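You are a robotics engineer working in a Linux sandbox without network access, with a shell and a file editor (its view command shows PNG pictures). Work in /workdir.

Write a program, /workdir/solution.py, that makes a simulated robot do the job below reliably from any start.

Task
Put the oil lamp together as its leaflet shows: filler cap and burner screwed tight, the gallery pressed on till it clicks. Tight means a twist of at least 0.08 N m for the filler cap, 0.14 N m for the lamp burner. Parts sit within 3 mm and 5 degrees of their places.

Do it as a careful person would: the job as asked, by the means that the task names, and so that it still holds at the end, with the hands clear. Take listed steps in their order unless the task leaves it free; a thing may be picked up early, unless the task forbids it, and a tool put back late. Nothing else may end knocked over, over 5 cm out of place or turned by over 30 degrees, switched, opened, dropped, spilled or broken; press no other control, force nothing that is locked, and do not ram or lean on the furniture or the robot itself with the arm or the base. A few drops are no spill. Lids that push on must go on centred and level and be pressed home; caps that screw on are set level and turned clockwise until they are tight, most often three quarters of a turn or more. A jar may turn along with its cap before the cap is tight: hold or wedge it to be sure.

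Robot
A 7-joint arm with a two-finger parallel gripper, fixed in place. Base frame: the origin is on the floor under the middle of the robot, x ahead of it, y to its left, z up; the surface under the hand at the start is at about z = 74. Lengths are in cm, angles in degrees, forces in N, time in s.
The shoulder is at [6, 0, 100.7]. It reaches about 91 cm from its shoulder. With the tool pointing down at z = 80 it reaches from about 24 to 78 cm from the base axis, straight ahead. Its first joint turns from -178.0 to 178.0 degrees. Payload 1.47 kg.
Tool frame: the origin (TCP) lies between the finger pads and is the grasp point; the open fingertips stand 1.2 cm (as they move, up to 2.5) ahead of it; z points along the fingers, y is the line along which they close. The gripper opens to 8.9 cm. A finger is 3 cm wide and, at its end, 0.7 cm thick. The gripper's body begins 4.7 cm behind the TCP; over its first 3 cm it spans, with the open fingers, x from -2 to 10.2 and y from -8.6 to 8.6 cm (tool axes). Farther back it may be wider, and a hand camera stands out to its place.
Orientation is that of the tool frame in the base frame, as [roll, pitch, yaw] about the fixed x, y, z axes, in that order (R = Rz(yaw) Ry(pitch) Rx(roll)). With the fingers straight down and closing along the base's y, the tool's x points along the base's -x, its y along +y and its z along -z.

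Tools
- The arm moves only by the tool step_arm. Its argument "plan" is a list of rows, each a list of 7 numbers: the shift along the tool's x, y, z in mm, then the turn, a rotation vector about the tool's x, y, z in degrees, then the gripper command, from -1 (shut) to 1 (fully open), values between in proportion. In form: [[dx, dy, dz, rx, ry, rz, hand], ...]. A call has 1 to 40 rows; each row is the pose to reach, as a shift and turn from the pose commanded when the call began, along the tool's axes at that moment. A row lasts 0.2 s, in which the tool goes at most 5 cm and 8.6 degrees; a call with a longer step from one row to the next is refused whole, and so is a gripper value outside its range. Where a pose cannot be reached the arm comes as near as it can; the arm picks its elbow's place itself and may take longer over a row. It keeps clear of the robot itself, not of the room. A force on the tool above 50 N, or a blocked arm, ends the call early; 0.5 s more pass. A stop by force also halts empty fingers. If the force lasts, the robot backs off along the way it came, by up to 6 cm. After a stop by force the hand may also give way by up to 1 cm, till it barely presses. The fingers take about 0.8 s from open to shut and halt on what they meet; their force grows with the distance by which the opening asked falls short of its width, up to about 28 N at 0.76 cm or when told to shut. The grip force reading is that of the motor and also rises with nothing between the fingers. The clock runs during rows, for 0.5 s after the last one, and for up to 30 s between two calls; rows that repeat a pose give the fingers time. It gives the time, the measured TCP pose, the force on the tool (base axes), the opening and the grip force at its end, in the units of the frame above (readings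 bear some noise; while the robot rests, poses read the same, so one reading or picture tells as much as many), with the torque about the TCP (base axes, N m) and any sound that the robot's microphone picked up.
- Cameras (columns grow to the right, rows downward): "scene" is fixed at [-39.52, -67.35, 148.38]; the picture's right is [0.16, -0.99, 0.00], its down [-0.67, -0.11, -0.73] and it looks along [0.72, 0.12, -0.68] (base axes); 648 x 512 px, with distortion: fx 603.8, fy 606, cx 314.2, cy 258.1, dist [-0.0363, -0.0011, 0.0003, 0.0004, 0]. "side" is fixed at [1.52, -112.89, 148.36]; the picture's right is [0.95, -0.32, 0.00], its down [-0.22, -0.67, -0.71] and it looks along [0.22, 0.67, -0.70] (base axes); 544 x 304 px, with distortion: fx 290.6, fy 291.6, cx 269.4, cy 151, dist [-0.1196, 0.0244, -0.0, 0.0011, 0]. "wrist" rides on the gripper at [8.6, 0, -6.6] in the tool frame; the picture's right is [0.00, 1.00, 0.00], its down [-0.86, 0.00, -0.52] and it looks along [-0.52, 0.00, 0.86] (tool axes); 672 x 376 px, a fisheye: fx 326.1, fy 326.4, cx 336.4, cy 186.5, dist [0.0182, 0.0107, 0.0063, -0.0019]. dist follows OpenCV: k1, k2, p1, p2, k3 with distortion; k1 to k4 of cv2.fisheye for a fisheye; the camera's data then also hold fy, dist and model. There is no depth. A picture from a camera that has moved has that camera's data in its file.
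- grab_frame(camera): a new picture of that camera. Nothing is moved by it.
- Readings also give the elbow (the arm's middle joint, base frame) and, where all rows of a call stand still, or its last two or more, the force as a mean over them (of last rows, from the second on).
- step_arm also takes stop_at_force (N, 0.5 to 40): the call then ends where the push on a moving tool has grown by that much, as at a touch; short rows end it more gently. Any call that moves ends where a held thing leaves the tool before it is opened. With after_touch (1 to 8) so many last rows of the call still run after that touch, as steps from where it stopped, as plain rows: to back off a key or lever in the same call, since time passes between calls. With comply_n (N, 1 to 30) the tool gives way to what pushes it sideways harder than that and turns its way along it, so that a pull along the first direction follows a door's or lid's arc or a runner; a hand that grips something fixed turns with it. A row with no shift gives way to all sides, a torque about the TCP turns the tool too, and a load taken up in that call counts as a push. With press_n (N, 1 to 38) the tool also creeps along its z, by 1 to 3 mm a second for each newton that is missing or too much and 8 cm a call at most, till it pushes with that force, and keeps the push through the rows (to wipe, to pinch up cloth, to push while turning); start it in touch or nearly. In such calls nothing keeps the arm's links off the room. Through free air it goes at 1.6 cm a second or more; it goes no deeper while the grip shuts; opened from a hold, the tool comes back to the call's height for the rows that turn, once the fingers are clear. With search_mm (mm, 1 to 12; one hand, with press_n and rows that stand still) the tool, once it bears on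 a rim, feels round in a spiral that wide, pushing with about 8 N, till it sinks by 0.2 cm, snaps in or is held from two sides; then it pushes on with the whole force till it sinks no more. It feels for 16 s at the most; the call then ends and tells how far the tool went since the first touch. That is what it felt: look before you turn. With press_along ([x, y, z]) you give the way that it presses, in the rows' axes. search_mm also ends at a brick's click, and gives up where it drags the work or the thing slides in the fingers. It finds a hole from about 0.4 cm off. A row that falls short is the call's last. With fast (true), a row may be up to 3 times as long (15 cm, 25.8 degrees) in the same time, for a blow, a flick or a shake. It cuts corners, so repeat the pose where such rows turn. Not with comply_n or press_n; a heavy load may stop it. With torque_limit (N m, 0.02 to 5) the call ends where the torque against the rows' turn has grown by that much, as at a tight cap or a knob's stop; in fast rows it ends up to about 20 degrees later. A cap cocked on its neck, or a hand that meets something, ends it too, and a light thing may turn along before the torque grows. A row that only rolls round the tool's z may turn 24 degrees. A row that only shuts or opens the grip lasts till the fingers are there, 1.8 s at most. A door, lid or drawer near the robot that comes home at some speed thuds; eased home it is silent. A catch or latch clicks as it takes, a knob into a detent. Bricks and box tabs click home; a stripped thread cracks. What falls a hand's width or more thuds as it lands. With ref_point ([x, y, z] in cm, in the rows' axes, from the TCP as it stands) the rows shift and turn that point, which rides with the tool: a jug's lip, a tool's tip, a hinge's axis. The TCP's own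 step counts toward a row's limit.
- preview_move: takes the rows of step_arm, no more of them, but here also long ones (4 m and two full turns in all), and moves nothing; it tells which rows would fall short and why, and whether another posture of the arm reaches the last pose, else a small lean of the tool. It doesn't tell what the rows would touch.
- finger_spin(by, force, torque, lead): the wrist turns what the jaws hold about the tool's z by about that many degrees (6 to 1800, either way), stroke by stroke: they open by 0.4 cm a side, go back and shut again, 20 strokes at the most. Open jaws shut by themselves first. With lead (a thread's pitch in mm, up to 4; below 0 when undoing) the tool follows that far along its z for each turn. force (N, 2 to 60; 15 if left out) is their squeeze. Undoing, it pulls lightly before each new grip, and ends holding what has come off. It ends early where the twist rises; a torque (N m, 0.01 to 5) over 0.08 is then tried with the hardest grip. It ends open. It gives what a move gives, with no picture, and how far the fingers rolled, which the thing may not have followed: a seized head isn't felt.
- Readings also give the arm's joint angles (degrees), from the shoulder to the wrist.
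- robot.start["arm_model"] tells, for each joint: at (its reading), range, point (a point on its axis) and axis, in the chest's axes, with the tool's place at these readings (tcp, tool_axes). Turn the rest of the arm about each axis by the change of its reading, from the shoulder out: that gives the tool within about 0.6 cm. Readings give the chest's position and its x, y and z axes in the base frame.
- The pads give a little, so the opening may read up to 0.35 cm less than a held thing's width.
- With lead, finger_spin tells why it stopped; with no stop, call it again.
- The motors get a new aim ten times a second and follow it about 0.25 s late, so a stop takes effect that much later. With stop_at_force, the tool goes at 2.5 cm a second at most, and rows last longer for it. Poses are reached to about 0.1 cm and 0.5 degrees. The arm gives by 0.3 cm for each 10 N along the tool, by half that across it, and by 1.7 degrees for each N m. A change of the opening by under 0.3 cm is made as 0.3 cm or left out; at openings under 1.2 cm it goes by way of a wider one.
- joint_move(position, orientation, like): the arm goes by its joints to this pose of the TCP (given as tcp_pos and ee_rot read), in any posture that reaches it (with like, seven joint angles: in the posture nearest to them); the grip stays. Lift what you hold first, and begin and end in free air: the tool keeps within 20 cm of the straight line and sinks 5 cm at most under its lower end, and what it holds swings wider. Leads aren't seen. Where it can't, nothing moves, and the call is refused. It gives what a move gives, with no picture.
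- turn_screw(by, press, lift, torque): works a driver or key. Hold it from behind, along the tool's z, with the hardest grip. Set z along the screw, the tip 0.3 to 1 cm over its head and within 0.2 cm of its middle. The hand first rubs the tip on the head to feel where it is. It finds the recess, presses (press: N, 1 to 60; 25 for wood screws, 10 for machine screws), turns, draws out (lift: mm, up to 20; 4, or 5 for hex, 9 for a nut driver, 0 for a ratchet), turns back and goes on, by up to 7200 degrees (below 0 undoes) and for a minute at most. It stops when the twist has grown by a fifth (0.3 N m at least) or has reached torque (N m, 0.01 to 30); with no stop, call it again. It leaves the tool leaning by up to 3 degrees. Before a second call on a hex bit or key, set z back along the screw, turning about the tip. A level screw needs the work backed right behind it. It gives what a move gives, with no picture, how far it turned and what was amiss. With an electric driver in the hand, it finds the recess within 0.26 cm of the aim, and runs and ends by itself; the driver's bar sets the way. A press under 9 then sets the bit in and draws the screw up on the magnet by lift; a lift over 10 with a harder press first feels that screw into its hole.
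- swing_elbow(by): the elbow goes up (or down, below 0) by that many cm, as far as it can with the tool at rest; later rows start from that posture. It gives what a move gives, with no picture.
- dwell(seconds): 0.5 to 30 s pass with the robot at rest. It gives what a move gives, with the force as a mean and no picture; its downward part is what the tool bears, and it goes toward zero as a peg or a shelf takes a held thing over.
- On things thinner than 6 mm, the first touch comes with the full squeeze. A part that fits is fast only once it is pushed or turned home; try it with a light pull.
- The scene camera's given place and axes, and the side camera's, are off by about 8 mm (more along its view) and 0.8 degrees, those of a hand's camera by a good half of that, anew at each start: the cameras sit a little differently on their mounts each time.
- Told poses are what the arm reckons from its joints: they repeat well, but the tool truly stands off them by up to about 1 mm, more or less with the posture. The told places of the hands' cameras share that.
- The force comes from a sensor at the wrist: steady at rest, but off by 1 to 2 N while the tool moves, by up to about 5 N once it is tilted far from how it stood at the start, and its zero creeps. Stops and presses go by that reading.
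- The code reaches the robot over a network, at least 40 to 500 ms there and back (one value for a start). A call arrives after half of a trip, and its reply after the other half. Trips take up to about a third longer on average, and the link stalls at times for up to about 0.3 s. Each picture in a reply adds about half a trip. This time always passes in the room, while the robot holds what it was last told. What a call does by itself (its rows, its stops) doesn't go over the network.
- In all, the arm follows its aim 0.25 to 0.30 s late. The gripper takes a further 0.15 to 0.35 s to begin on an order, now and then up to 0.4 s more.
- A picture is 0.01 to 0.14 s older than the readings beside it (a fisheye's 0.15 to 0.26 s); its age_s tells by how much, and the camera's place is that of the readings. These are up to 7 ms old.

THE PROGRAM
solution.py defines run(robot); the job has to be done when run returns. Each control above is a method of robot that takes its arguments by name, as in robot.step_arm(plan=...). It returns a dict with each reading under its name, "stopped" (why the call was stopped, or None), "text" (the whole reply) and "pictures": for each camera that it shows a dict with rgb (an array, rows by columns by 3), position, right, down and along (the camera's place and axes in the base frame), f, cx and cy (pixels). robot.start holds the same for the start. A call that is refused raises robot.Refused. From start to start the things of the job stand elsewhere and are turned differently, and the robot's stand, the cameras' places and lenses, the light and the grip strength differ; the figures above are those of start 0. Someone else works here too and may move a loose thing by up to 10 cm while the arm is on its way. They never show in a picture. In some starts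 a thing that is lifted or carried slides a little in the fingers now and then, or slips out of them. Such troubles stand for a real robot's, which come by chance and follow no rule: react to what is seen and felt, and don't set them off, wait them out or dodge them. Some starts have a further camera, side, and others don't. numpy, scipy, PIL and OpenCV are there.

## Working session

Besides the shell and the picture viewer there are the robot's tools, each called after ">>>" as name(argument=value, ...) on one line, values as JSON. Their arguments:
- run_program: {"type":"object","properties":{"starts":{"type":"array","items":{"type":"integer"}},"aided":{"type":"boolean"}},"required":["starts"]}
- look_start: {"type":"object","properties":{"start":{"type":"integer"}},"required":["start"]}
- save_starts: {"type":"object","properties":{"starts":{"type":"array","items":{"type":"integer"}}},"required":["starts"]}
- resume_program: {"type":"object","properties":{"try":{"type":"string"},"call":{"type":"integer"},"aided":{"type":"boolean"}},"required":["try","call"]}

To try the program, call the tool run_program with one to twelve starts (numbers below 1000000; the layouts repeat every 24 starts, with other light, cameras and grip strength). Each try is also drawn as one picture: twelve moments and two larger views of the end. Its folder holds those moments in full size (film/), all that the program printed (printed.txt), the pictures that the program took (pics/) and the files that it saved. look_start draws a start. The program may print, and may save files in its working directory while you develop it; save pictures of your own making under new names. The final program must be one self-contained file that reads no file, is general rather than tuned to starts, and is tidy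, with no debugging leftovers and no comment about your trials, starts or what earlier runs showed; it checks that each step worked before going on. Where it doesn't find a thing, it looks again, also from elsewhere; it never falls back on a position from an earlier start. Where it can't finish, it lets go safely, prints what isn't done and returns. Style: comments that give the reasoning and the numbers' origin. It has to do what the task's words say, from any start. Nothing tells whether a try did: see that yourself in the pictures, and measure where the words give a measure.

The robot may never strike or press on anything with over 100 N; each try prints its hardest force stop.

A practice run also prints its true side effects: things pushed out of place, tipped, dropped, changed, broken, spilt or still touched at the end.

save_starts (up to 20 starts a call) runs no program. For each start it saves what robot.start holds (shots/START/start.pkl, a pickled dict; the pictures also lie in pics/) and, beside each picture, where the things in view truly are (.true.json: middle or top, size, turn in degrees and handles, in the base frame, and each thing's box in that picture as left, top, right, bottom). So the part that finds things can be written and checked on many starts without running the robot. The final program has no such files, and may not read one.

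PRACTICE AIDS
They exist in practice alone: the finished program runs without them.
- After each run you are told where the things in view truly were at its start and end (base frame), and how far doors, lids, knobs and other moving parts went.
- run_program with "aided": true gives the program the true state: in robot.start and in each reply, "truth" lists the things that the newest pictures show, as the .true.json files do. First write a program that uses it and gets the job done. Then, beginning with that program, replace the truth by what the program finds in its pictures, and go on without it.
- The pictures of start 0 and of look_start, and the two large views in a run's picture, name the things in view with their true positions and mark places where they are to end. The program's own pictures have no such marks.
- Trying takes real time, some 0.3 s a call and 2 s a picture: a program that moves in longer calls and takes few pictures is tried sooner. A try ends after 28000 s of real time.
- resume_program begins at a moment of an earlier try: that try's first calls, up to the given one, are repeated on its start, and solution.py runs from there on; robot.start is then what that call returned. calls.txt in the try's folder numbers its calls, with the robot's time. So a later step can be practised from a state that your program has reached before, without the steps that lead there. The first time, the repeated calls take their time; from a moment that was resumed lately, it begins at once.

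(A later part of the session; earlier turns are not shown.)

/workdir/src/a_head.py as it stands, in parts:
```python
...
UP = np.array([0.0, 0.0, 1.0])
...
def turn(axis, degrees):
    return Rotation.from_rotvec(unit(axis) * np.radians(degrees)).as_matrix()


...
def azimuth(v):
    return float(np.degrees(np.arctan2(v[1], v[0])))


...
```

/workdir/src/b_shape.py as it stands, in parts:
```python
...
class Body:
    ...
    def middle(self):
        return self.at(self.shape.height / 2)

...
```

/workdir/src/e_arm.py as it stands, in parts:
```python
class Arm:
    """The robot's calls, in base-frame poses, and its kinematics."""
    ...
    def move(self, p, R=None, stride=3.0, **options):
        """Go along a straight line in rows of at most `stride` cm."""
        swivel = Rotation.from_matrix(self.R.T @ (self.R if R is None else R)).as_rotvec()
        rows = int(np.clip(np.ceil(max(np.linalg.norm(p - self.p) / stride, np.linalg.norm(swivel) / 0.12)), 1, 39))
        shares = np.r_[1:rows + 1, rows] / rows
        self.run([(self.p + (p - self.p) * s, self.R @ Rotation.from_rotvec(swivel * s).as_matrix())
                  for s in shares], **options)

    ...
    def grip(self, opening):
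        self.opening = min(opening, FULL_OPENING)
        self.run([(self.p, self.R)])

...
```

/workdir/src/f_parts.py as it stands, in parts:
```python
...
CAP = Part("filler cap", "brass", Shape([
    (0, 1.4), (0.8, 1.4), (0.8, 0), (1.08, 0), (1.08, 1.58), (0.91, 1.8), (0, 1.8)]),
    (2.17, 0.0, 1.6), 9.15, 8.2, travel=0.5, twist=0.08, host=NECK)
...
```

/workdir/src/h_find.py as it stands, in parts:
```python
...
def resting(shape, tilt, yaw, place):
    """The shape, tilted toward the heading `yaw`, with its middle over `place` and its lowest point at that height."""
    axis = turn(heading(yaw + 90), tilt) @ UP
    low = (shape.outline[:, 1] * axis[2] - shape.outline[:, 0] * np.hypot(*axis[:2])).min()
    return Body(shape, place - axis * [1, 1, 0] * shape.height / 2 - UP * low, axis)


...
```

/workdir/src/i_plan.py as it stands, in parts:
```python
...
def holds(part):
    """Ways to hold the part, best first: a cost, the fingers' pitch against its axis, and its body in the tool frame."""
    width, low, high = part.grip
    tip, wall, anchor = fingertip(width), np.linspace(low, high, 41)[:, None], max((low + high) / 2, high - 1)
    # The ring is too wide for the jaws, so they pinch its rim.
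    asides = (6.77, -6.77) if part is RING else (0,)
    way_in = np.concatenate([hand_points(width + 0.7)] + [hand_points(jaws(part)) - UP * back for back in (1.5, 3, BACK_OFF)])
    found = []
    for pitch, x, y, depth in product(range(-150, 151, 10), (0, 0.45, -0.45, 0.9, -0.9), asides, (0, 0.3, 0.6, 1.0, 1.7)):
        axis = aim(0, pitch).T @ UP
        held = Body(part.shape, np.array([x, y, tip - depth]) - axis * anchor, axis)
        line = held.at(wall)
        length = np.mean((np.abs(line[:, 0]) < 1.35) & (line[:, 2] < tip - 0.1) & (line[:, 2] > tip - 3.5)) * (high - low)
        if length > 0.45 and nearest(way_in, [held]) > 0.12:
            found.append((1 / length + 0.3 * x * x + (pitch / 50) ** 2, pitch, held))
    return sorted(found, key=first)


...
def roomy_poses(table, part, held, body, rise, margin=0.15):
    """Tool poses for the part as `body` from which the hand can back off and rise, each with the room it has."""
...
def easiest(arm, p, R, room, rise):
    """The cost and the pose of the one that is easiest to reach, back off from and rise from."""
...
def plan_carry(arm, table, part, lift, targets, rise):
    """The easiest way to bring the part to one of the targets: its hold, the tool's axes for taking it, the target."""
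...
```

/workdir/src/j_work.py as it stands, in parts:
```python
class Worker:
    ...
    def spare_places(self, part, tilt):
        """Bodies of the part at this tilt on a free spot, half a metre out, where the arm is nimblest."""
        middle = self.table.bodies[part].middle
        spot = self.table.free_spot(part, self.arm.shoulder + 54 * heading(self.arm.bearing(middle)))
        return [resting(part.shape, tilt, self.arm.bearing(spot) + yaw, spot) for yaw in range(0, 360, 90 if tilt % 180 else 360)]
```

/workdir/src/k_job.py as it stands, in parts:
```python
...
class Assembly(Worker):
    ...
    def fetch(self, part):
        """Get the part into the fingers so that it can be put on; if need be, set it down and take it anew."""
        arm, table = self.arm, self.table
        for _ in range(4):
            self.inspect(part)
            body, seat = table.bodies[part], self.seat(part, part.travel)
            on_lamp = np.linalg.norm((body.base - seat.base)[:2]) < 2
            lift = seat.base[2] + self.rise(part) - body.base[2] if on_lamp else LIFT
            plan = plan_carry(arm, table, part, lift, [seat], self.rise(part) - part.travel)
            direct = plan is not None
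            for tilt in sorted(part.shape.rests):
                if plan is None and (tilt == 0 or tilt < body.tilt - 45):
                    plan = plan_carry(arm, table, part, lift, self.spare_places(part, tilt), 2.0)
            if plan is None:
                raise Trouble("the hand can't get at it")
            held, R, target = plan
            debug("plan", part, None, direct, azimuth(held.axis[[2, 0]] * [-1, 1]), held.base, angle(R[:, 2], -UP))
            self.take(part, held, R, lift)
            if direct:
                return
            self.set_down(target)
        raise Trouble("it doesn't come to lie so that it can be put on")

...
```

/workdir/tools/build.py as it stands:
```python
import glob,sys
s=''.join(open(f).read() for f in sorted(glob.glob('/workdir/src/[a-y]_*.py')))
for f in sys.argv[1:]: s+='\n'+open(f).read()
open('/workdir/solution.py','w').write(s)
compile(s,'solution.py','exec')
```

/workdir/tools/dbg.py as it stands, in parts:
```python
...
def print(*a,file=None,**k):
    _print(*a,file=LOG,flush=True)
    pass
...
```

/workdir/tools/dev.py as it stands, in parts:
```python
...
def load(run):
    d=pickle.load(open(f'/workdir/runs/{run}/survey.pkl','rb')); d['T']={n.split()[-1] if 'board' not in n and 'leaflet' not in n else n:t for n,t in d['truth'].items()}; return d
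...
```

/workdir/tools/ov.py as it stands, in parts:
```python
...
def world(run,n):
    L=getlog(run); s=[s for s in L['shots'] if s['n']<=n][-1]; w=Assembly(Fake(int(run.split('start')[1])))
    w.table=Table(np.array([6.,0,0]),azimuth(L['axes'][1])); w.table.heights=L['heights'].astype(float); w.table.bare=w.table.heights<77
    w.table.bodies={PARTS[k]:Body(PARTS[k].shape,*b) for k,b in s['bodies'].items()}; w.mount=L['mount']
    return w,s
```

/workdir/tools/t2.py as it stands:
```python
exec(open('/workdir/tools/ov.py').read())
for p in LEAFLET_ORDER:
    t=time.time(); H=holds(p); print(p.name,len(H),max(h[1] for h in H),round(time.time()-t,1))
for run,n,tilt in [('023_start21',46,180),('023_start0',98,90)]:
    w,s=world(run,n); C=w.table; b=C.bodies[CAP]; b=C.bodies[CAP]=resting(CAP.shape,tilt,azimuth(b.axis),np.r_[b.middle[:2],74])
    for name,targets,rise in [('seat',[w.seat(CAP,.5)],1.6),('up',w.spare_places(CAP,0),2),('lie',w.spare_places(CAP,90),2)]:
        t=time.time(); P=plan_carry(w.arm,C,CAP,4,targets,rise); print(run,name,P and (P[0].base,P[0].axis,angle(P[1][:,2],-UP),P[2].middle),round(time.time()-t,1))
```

```bash
cd /workdir; python3 - <<'E'
p='/workdir/src/i_plan.py'; s=open(p).read()
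s=s.replace("(0, 0.45, -0.45, 0.9, -0.9), asides, (0, 0.3, 0.6, 1.0, 1.7))","np.arange(-3, 4) * 0.4, asides, (-0.2, 0.05, 0.3, 0.6, 1.0, 1.7))")
open(p,'w').write(s)
p='/workdir/src/j_work.py'; s=open(p).read()
s=s.replace("for yaw in range(0, 360, 90 if tilt % 180 else 360)]","for yaw in range(0, 360, 90 if tilt % 180 else 360)]")
open(p,'w').write(s)
p='/workdir/src/k_job.py'; s=open(p).read()
s=s.replace('''            for tilt in sorted(part.shape.rests):
                if plan is None and (tilt == 0 or tilt < body.tilt - 45):
                    plan = plan_carry(arm, table, part, lift, self.spare_places(part, tilt), 2.0)
''','''            # A squat part may be let go 15 degrees short of how it is to rest, which keeps the pads' corners off the table.
            short = 15 if body.tilt > 60 and part.shape.radius > part.shape.height / 2 else 0
            for tilt in sorted(part.shape.rests):
                if plan is None and (tilt == 0 or tilt < body.tilt - 45):
                    plan = plan_carry(arm, table, part, lift, self.spare_places(part, tilt + short), 2.0)
''')
open(p,'w').write(s)
E
sed -i "s/w.spare_places(CAP,0)/w.spare_places(CAP,15)/; s/w.spare_places(CAP,90)/w.spare_places(CAP,105)/; /^for p in LEAFLET/,+1d" tools/t2.py; python3 tools/t2.py
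cat > tools/x5.py <<'E'
import pickle
np.set_printoptions(precision=2,suppress=True,linewidth=170)
def debug(*a): pass
def mkarm(robot,n):
    st=robot.start; robot.start=pickle.load(open(f'/workdir/shots/{n}/start.pkl','rb')); a=Arm(robot); robot.start=st; a.read(st); return a
def run(robot):
    a=mkarm(robot,1); rd=a.read; last={}
    def read(d): last.update(d); rd(d)
    a.read=read
    def say(t):
        T={x['name']:x for x in last.get('truth') or []}
        print(t,round(azimuth(a.R[:,0]),1),a.p,a.force,'Mz',a.twist,'w',a.width,[T[k]['yaw'] for k in ('filler cap','lamp font') if k in T],a.stopped[:40],a.heard)
    p0,R0=a.p,a.R
    def roll(steps,**k): a.run([(a.p,turn(UP,-d)@a.R) for d in steps],**k); say(f'roll{steps[-1]} {k}'.replace("'",''))
    def regrip(off=0):
        a.grip(2.97); a.move(p0,turn(UP,-off)@R0); a.grip(0); say('grip')
    regrip()
    for k in range(3): roll([4,8,8],torque_limit=0.116)
    regrip(); roll([0,20,40,60],torque_limit=0.116,comply_n=2,press_n=3)
    regrip(); roll([0,20,40,60],torque_limit=0.116)
    regrip(8); roll([0,20,40,60],torque_limit=0.116)
    regrip(16); roll([0,20,40,60],torque_limit=0.116,press_n=3)
    regrip(); roll([0,5,10,15,20,25,30],torque_limit=0.116,press_n=10)
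    regrip(); roll([5,10,15,20,25,30],torque_limit=0.116,comply_n=2)
    regrip(8)
    for k in range(6): roll([1.5,1.5])
E
python3 tools/build.py tools/x5.py
```

```text
023_start21 seat None 6.3
023_start21 up None 6.6
023_start21 lie (array([-0.107,  0.   ,  1.797]), array([-0.866,  0.   ,  0.5  ]), 60.00000000031727, array([ 40.675, -23.116,  75.219])) 3.6
023_start0 seat None 2.2
023_start0 up None 2.6
023_start0 lie (array([0.8  , 0.   , 2.197]), array([-1.,  0., -0.]), 15.000000000772687, array([ 26.883, -39.181,  75.219])) 1.6
```

>>> resume_program(try="023_start1", call=123, aided=true)

```text
start 1: the program ran to its end; ended at 303 s after 39 calls; force stops 0; side effects: lamp filler is still touched; picture: runs/024_start1/film.png
truly, at the start (base frame, cm): lamp font middle [65.9, -4.7, 80.8], turned -162.0 degrees; tube wick middle [73.4, 13.8, 77.0], turned 68.0 degrees; shade ring middle [71.1, 29.6, 75.9], turned 86.0 degrees; flame spreader middle [51.7, 22.6, 76.7], turned 163.0 degrees; lamp chimney middle [51.3, -37.4, 82.2], turned 69.0 degrees; lamp shade middle [71.3, -25.5, 79.5], turned -20.0 degrees; dust cover middle [67.2, -42.6, 76.4], turned 97.0 degrees; filler cap middle [57.5, 26.0, 75.9], turned 156.0 degrees; lamp burner middle [51.8, 33.6, 77.3], turned 118.0 degrees; chimney gallery middle [64.7, 14.2, 76.5], turned -81.0 degrees; burner board middle [62.6, 23.2, 75.3], turned -95.0 degrees
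truly, at the end (base frame, cm): lamp font middle [65.7, -4.7, 80.8], turned -163.0 degrees; tube wick middle [73.4, 13.8, 77.0], turned 68.0 degrees; shade ring middle [71.1, 29.6, 75.9], turned 86.0 degrees; flame spreader middle [51.7, 22.6, 76.7], turned 163.0 degrees; lamp chimney middle [51.3, -37.4, 82.2], turned 69.0 degrees; lamp shade middle [71.3, -25.5, 79.5], turned -20.0 degrees; dust cover middle [67.2, -42.6, 76.4], turned 97.0 degrees; filler cap middle [61.2, -6.1, 83.1], turned 153.0 degrees; lamp burner middle [51.8, 33.6, 77.3], turned 118.0 degrees; chimney gallery middle [64.7, 14.2, 76.5], turned -81.0 degrees; shade board middle [63.7, -32.2, 74.5], turned -93.0 degrees; burner board middle [62.6, 23.2, 75.3], turned -95.0 degrees; oil lamp leaflet middle [91.5, -31.5, 87.3], turned -89.0 degrees; treat puzzle leaflet middle [91.9, 20.0, 87.3], turned -90.0 degrees
grip 63.4 [61.23 -6.19 85.52] [ 1.7 -1.3 -0.3] Mz 0.0 w 2.11 [-132.0, -163.0]  
roll8 {torque_limit: 0.116} 55.6 [61.21 -6.18 85.51] [ 2.8 -1.5 -0.3] Mz 0.02 w 2.11 [-139.0, -163.0]  
roll8 {torque_limit: 0.116} 47.7 [61.2  -6.17 85.51] [ 0.4 -0.6  0.3] Mz 0.02 w 2.11 [-148.0, -163.0]  
roll8 {torque_limit: 0.116} 39.6 [61.19 -6.15 85.5 ] [-0.8  0.   0. ] Mz -0.02 w 2.11 [-156.0, -163.0]  
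grip 63.0 [61.2  -6.23 85.42] [ 2.1 -1.1 -0.5] Mz 0.0 w 2.18 [-156.0, -163.0]  
roll60 {torque_limit: 0.116, comply_n: 2, press_n: 3} 15.5 [61.09 -6.12 85.41] [ 0.  -0.7 -0.1] Mz -0.06 w 2.11 [152.0, -163.0] stopped in row 4: the torque grew by the 
grip 63.1 [61.2  -6.16 85.48] [ 0.5 -0.2  0. ] Mz 0.0 w 2.21 [152.0, -163.0]  
roll60 {torque_limit: 0.116} 59.7 [61.21 -6.13 85.46] [ 0.1 -0.6  0.2] Mz 0.06 w 2.11 [164.0, -163.0] stopped in row 3: the torque grew by the 
grip 55.2 [61.16 -6.21 85.45] [ 0.  -0.3 -0.2] Mz 0.0 w 2.18 [164.0, -163.0]  
roll60 {torque_limit: 0.116} 37.9 [61.13 -6.18 85.43] [-0.2  0.7  0. ] Mz -0.08 w 2.21 [163.0, -163.0] stopped in row 4: the torque grew by the 
grip 47.5 [61.15 -6.18 85.44] [ 0.2 -0.3 -0.3] Mz 0.0 w 2.21 [163.0, -163.0]  
roll60 {torque_limit: 0.116, press_n: 3} 40.9 [61.2  -6.11 85.42] [2.2 0.2 0. ] Mz -0.05 w 2.21 [164.0, -163.0] stopped in row 3: the torque grew by the 
grip 63.3 [61.16 -6.13 85.43] [ 1.2 -1.2 -0.1] Mz -0.02 w 2.18 [164.0, -163.0]  
roll30 {torque_limit: 0.116, press_n: 10} 56.2 [61.21 -6.12 85.4 ] [ 0.1 -0.4  0.2] Mz -0.1 w 2.11 [161.0, -163.0] stopped in row 4: the torque grew by the 
grip 63.5 [61.21 -6.15 85.45] [-0.8 -0.3 -0.2] Mz 0.0 w 2.18 [161.0, -163.0]  
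roll30 {torque_limit: 0.116, comply_n: 2} 59.2 [61.19 -6.17 85.44] [-0.6 -0.4 -0.5] Mz -0.09 w 2.18 [162.0, -163.0] stopped in row 3: the torque grew by the 
grip 55.7 [61.19 -6.15 85.44] [-0.5  0.  -0.1] Mz 0.01 w 2.11 [162.0, -163.0]  
roll1.5 {} 54.2 [61.19 -6.15 85.44] [-0.6 -0.1 -0.2] Mz 0.11 w 2.11 [160.0, -163.0]  
roll1.5 {} 52.8 [61.19 -6.15 85.44] [-0.3  0.1  0. ] Mz 0.11 w 2.11 [159.0, -163.0]  
roll1.5 {} 51.2 [61.19 -6.15 85.43] [-0.4 -0.1 -0.4] Mz 0.13 w 2.11 [157.0, -163.0]  
roll1.5 {} 49.9 [61.19 -6.15 85.43] [-0.6 -0.1 -0.5] Mz 0.14 w 2.11 [156.0, -163.0]  
roll1.5 {} 48.2 [61.18 -6.14 85.43] [-0.5  0.1 -0.7] Mz 0.15 w 2.11 [154.0, -163.0]  
roll1.5 {} 46.9 [61.18 -6.14 85.43] [-0.6  0.2 -0.2] Mz 0.13 w 2.11 [153.0, -163.0]
```

```bash
cd /workdir; cat > tools/t2.py <<'E'
exec(open('/workdir/tools/ov.py').read())
for run,n,tilt,to in [('023_start0',98,90,15),('023_start21',46,180,105)]:
    w,s=world(run,n); C=w.table; b=C.bodies[CAP]; b=C.bodies[CAP]=resting(CAP.shape,tilt,azimuth(b.axis),np.r_[b.middle[:2],74])
    print(b.middle,b.axis); TT=w.spare_places(CAP,to); cnt=Counter()
    for cost,pitch,held in holds(CAP):
        tk=roomy_poses(C,CAP,held,b,4)
        if len(tk[0]):
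            pu=[roomy_poses(C,CAP,held,t,2) for t in TT]
            if any(len(x[0]) for x in pu) and cnt[pitch]<2:
                cnt[pitch]+=1; print(pitch,round(cost,2),len(tk[0]),round(easiest(w.arm,*tk,4)[0],1),[(len(x[0]),round(float(easiest(w.arm,*x,2)[0]),1)) for x in pu])
E
python3 tools/t2.py
```

```text
[ 40.322 -56.697  75.08 ] [-0.318  0.948  0.   ]
[ 42.591 -28.295  74.9  ] [ 0.  0. -1.]
-120 6.78 12 2.3 [(1, inf), (1, 0.2), (1, 0.0), (1, 0.2)]
-120 7.22 12 2.3 [(1, inf), (1, 0.2), (1, 0.0), (1, 0.2)]
-130 8.3 15 1.9 [(1, inf), (1, 0.2), (1, 0.0), (1, 0.2)]
150 11.14 24 0.1 [(1, inf), (1, 1.9), (1, inf), (1, 1.9)]
-150 11.18 24 1.2 [(1, inf), (1, 0.3), (0, inf), (1, 0.3)]
150 11.18 24 0.1 [(1, inf), (1, 1.9), (1, inf), (1, 1.9)]
```

```bash
cd /workdir; ls; wc -l src/*.py; cat src/a_head.py src/b_shape.py
```

```text
pics
runs
shots
solution.py
src
start0
tools
v
   52 src/a_head.py
  144 src/b_shape.py
  225 src/c_vision.py
   66 src/d_hand.py
  111 src/e_arm.py
   55 src/f_parts.py
  114 src/g_table.py
  133 src/h_find.py
  110 src/i_plan.py
  166 src/j_work.py
  261 src/k_job.py
 1437 total
"""Put an oil lamp together in the order of its leaflet."""
from collections import Counter
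from dataclasses import dataclass
from functools import cached_property, lru_cache
from itertools import product

import cv2
import numpy as np
from scipy.ndimage import median_filter, minimum_filter
from scipy.spatial.transform import Rotation
from scipy.stats import siegelslopes

UP = np.array([0.0, 0.0, 1.0])
TABLE = 74.0


class Trouble(Exception):
    """A step went wrong in a way that a fresh look and another attempt may put right."""


def first(entry):
    return entry[0]


def unit(v):
    v = np.asarray(v, float)
    return v / (np.linalg.norm(v, axis=-1, keepdims=True) + 1e-12)


def turn(axis, degrees):
    return Rotation.from_rotvec(unit(axis) * np.radians(degrees)).as_matrix()


def heading(degrees):
    radians = np.radians(degrees)
    return np.stack([np.cos(radians), np.sin(radians), 0 * radians], -1)


def azimuth(v):
    return float(np.degrees(np.arctan2(v[1], v[0])))


def angle(a, b):
    return float(np.degrees(np.arccos(np.clip(unit(a) @ unit(b), -1, 1))))


def swing(a, b):
    """The shortest rotation that takes direction a to direction b."""
    axis = np.cross(a, b)
    if np.linalg.norm(axis) < 1e-9:
        axis = np.cross(a, [0.6, 0.8, 0.0] if abs(a[2]) > 0.5 else UP)
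    return turn(axis, angle(a, b))


def spread(counts):
    """For items with these counts: each item's index that often, and even shares between 0 and 1."""
    counts = counts.astype(int)
    index = np.repeat(np.arange(len(counts)), counts)
    return index, (np.arange(len(index)) - (np.cumsum(counts) - counts)[index] + 0.5) / counts[index]


def spun(rz, phi):
    return np.stack([rz[:, 0] * np.cos(phi), rz[:, 0] * np.sin(phi), rz[:, 1]], 1)


class Shape:
    """A turned part: closed outlines of (radius, height), counterclockwise."""

    CELL, HALO = 0.04, 4.0

    def __init__(self, *loops, clear=False):
        loops = [np.array(loop, float) for loop in loops]
        self.outline, self.clear = np.concatenate(loops), clear
        self.radius, self.height = self.outline.max(0)
        self.bound = np.hypot(self.radius, self.height / 2)
        sides = [np.roll(loop, -1, 0) - loop for loop in loops]
        self.sides = np.concatenate(sides)
        self.normals = unit(self.sides[:, ::-1] * [1, -1])
        self.before = unit(np.concatenate([np.roll(s, 1, 0) for s in sides])[:, ::-1] * [1, -1])
        self.sharp = (self.normals * self.before).sum(1) < np.cos(np.radians(50))
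        # The tilts at which it can rest on level ground: on a wide side of its hull.
        hull = cv2.convexHull(np.r_[self.outline, self.outline * [-1, 1]].astype(np.float32))[:, 0]
        faces = np.roll(hull, -1, 0) - hull
        wide = faces[(faces[:, 1] >= 0) & (np.linalg.norm(faces, axis=1) > 0.22 * self.height)]
        self.rests = {round(tilt) for tilt in np.degrees(np.arctan2(wide[:, 1], wide[:, 0]))}
        # A table of the signed distance to the part, over radius and height.
        solid = np.zeros([int(size / self.CELL) for size in (self.height + 2 * self.HALO, self.radius + self.HALO)], np.uint8)
        for loop in loops:
            cv2.fillPoly(solid, [np.round((loop + [0, self.HALO]) / self.CELL).astype(np.int32)], 1)
        outside, inside = (cv2.distanceTransform(m, cv2.DIST_L2, cv2.DIST_MASK_PRECISE) for m in (1 - solid, solid))
        self.gaps = (outside - inside + solid) * self.CELL

    def distance(self, points):
        """Signed distance from points in the part's own frame, up to HALO."""
        rows, columns = self.gaps.shape
        row = np.clip((points[..., 2] + self.HALO) / self.CELL + 0.5, 0, rows - 1).astype(int)
        column = np.minimum(np.hypot(points[..., 0], points[..., 1]) / self.CELL + 0.5, columns - 1).astype(int)
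        return self.gaps[row, column]

    def covers(self, radii):
        """Whether the standing part, seen from above, covers these radii."""
        return np.interp(radii, np.arange(self.gaps.shape[1]) * self.CELL, self.gaps.min(0)) < 0.2

    def skin(self, gap):
        """Points about `gap` apart on the part's surface."""
        k, share = spread(np.ceil(np.linalg.norm(self.sides, axis=1) / gap))
        rz = np.r_[self.outline, self.outline[k] + self.sides[k] * share[:, None]]
        k, share = spread(np.ceil(2 * np.pi * rz[:, 0] / gap))
        return spun(rz[k], 2 * np.pi * share)

    def hides(self, points, eye):
        """Which points the part hides from the eye, all in the part's own frame."""
        rays = unit(eye - points)
        middle = np.array([0, 0, self.height / 2]) - points
        miss = (middle ** 2).sum(1) - np.maximum((middle * rays).sum(1), 0) ** 2
        near = np.flatnonzero(miss < self.bound ** 2)
        (x, y, z), (dx, dy, dz) = points[near].T[..., None], rays[near].T[..., None]
        # Each side of the outline sweeps a cone, which a ray meets at the roots of a quadratic.
        (nr, nz), (r0, z0) = self.normals.T, self.outline.T
        level, climb = nr * r0 + nz * (z0 - z), -nz * dz
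        a = nr ** 2 * (dx * dx + dy * dy) - climb ** 2
        b = nr ** 2 * (x * dx + y * dy) - level * climb
        square = b * b - a * (nr ** 2 * (x * x + y * y) - level ** 2)
        hidden = np.zeros(len(points), bool)
        for sign in (1, -1):
            t = (sign * np.sqrt(np.maximum(square, 0)) - b) / (a + 1e-12)
            dr, dh = np.hypot(x + t * dx, y + t * dy) - r0, z + t * dz - z0
            share = (dr * self.sides[:, 0] + dh * self.sides[:, 1]) / (self.sides ** 2).sum(1)
            on_side = (np.abs(dr * nr + dh * nz) < 1e-3) & (share >= 0) & (share <= 1)
            hidden[near] |= (on_side & (t > 0.25)).any(1)
        return hidden

    def edges(self, eye, gap):
        """Points on the rims and contours that the eye sees, and their tangents."""
        far, bearing = np.hypot(eye[0], eye[1]) + 1e-6, np.arctan2(eye[1], eye[0])
        # A rim shows where one of its two faces turns away, or where it is a sharp crease.
        k, share = spread(np.ceil(2 * np.pi * self.outline[:, 0] / gap))
        phi, rz = share * 2 * np.pi, self.outline[k]
        sight = np.stack([far * np.cos(phi) - rz[:, 0], eye[2] - rz[:, 1]], 1)
        a, b = (self.normals[k] * sight).sum(1), (self.before[k] * sight).sum(1)
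        keep = (a * b < 0) | (self.sharp[k] & ((a > 0) | self.clear))
        phi = phi[keep] + bearing
        points, tangents = [spun(rz[keep], phi)], [np.c_[-np.sin(phi), np.cos(phi), 0 * phi]]
        # A wall's contour lies where the line of sight grazes it.
        k, share = spread(np.round(np.linalg.norm(self.sides, axis=1) / gap))
        rz, n = self.outline[k] + self.sides[k] * share[:, None], self.normals[k]
        cosine = (n[:, 0] * rz[:, 0] - n[:, 1] * (eye[2] - rz[:, 1])) / (n[:, 0] * far + 1e-9)
        keep = (np.abs(cosine) < 1) & (n[:, 0] > 0.05)
        for sign in (1, -1):
            phi = bearing + sign * np.arccos(cosine[keep])
            points.append(spun(rz[keep], phi))
            tangents.append(spun(unit(self.sides[k[keep]]), phi))
        points, tangents = np.concatenate(points), np.concatenate(tangents)
        seen = np.ones(len(points), bool) if self.clear else ~self.hides(points, eye)
        return points[seen], tangents[seen]


class Body:
    """A shape at a place: the middle of its underside, and the direction of its axis."""

    def __init__(self, shape, base, axis=UP):
        self.shape, self.base, self.axis = shape, np.array(base, float), unit(axis)
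        self.frame = swing(UP, self.axis)

    def at(self, height):
        return self.base + self.axis * height

    @property
    def middle(self):
        return self.at(self.shape.height / 2)

    @property
    def tilt(self):
        return angle(self.axis, UP)

    def moved(self, rotation, shift):
        return Body(self.shape, rotation @ self.base + shift, rotation @ self.axis)

    def flipped(self):
        return Body(self.shape, self.at(self.shape.height), -self.axis)

    def skin(self, gap):
        return self.shape.skin(gap) @ self.frame.T + self.base

    def local(self, points):
        return (points - self.base) @ self.frame

    def distance(self, points):
        return self.shape.distance(self.local(points))

    def hides(self, points, eye):
        return self.shape.hides(self.local(points), self.local(eye))

    def edges(self, eye, gap):
        points, tangents = self.shape.edges(self.local(eye), gap)
        return points @ self.frame.T + self.base, tangents @ self.frame.T
```

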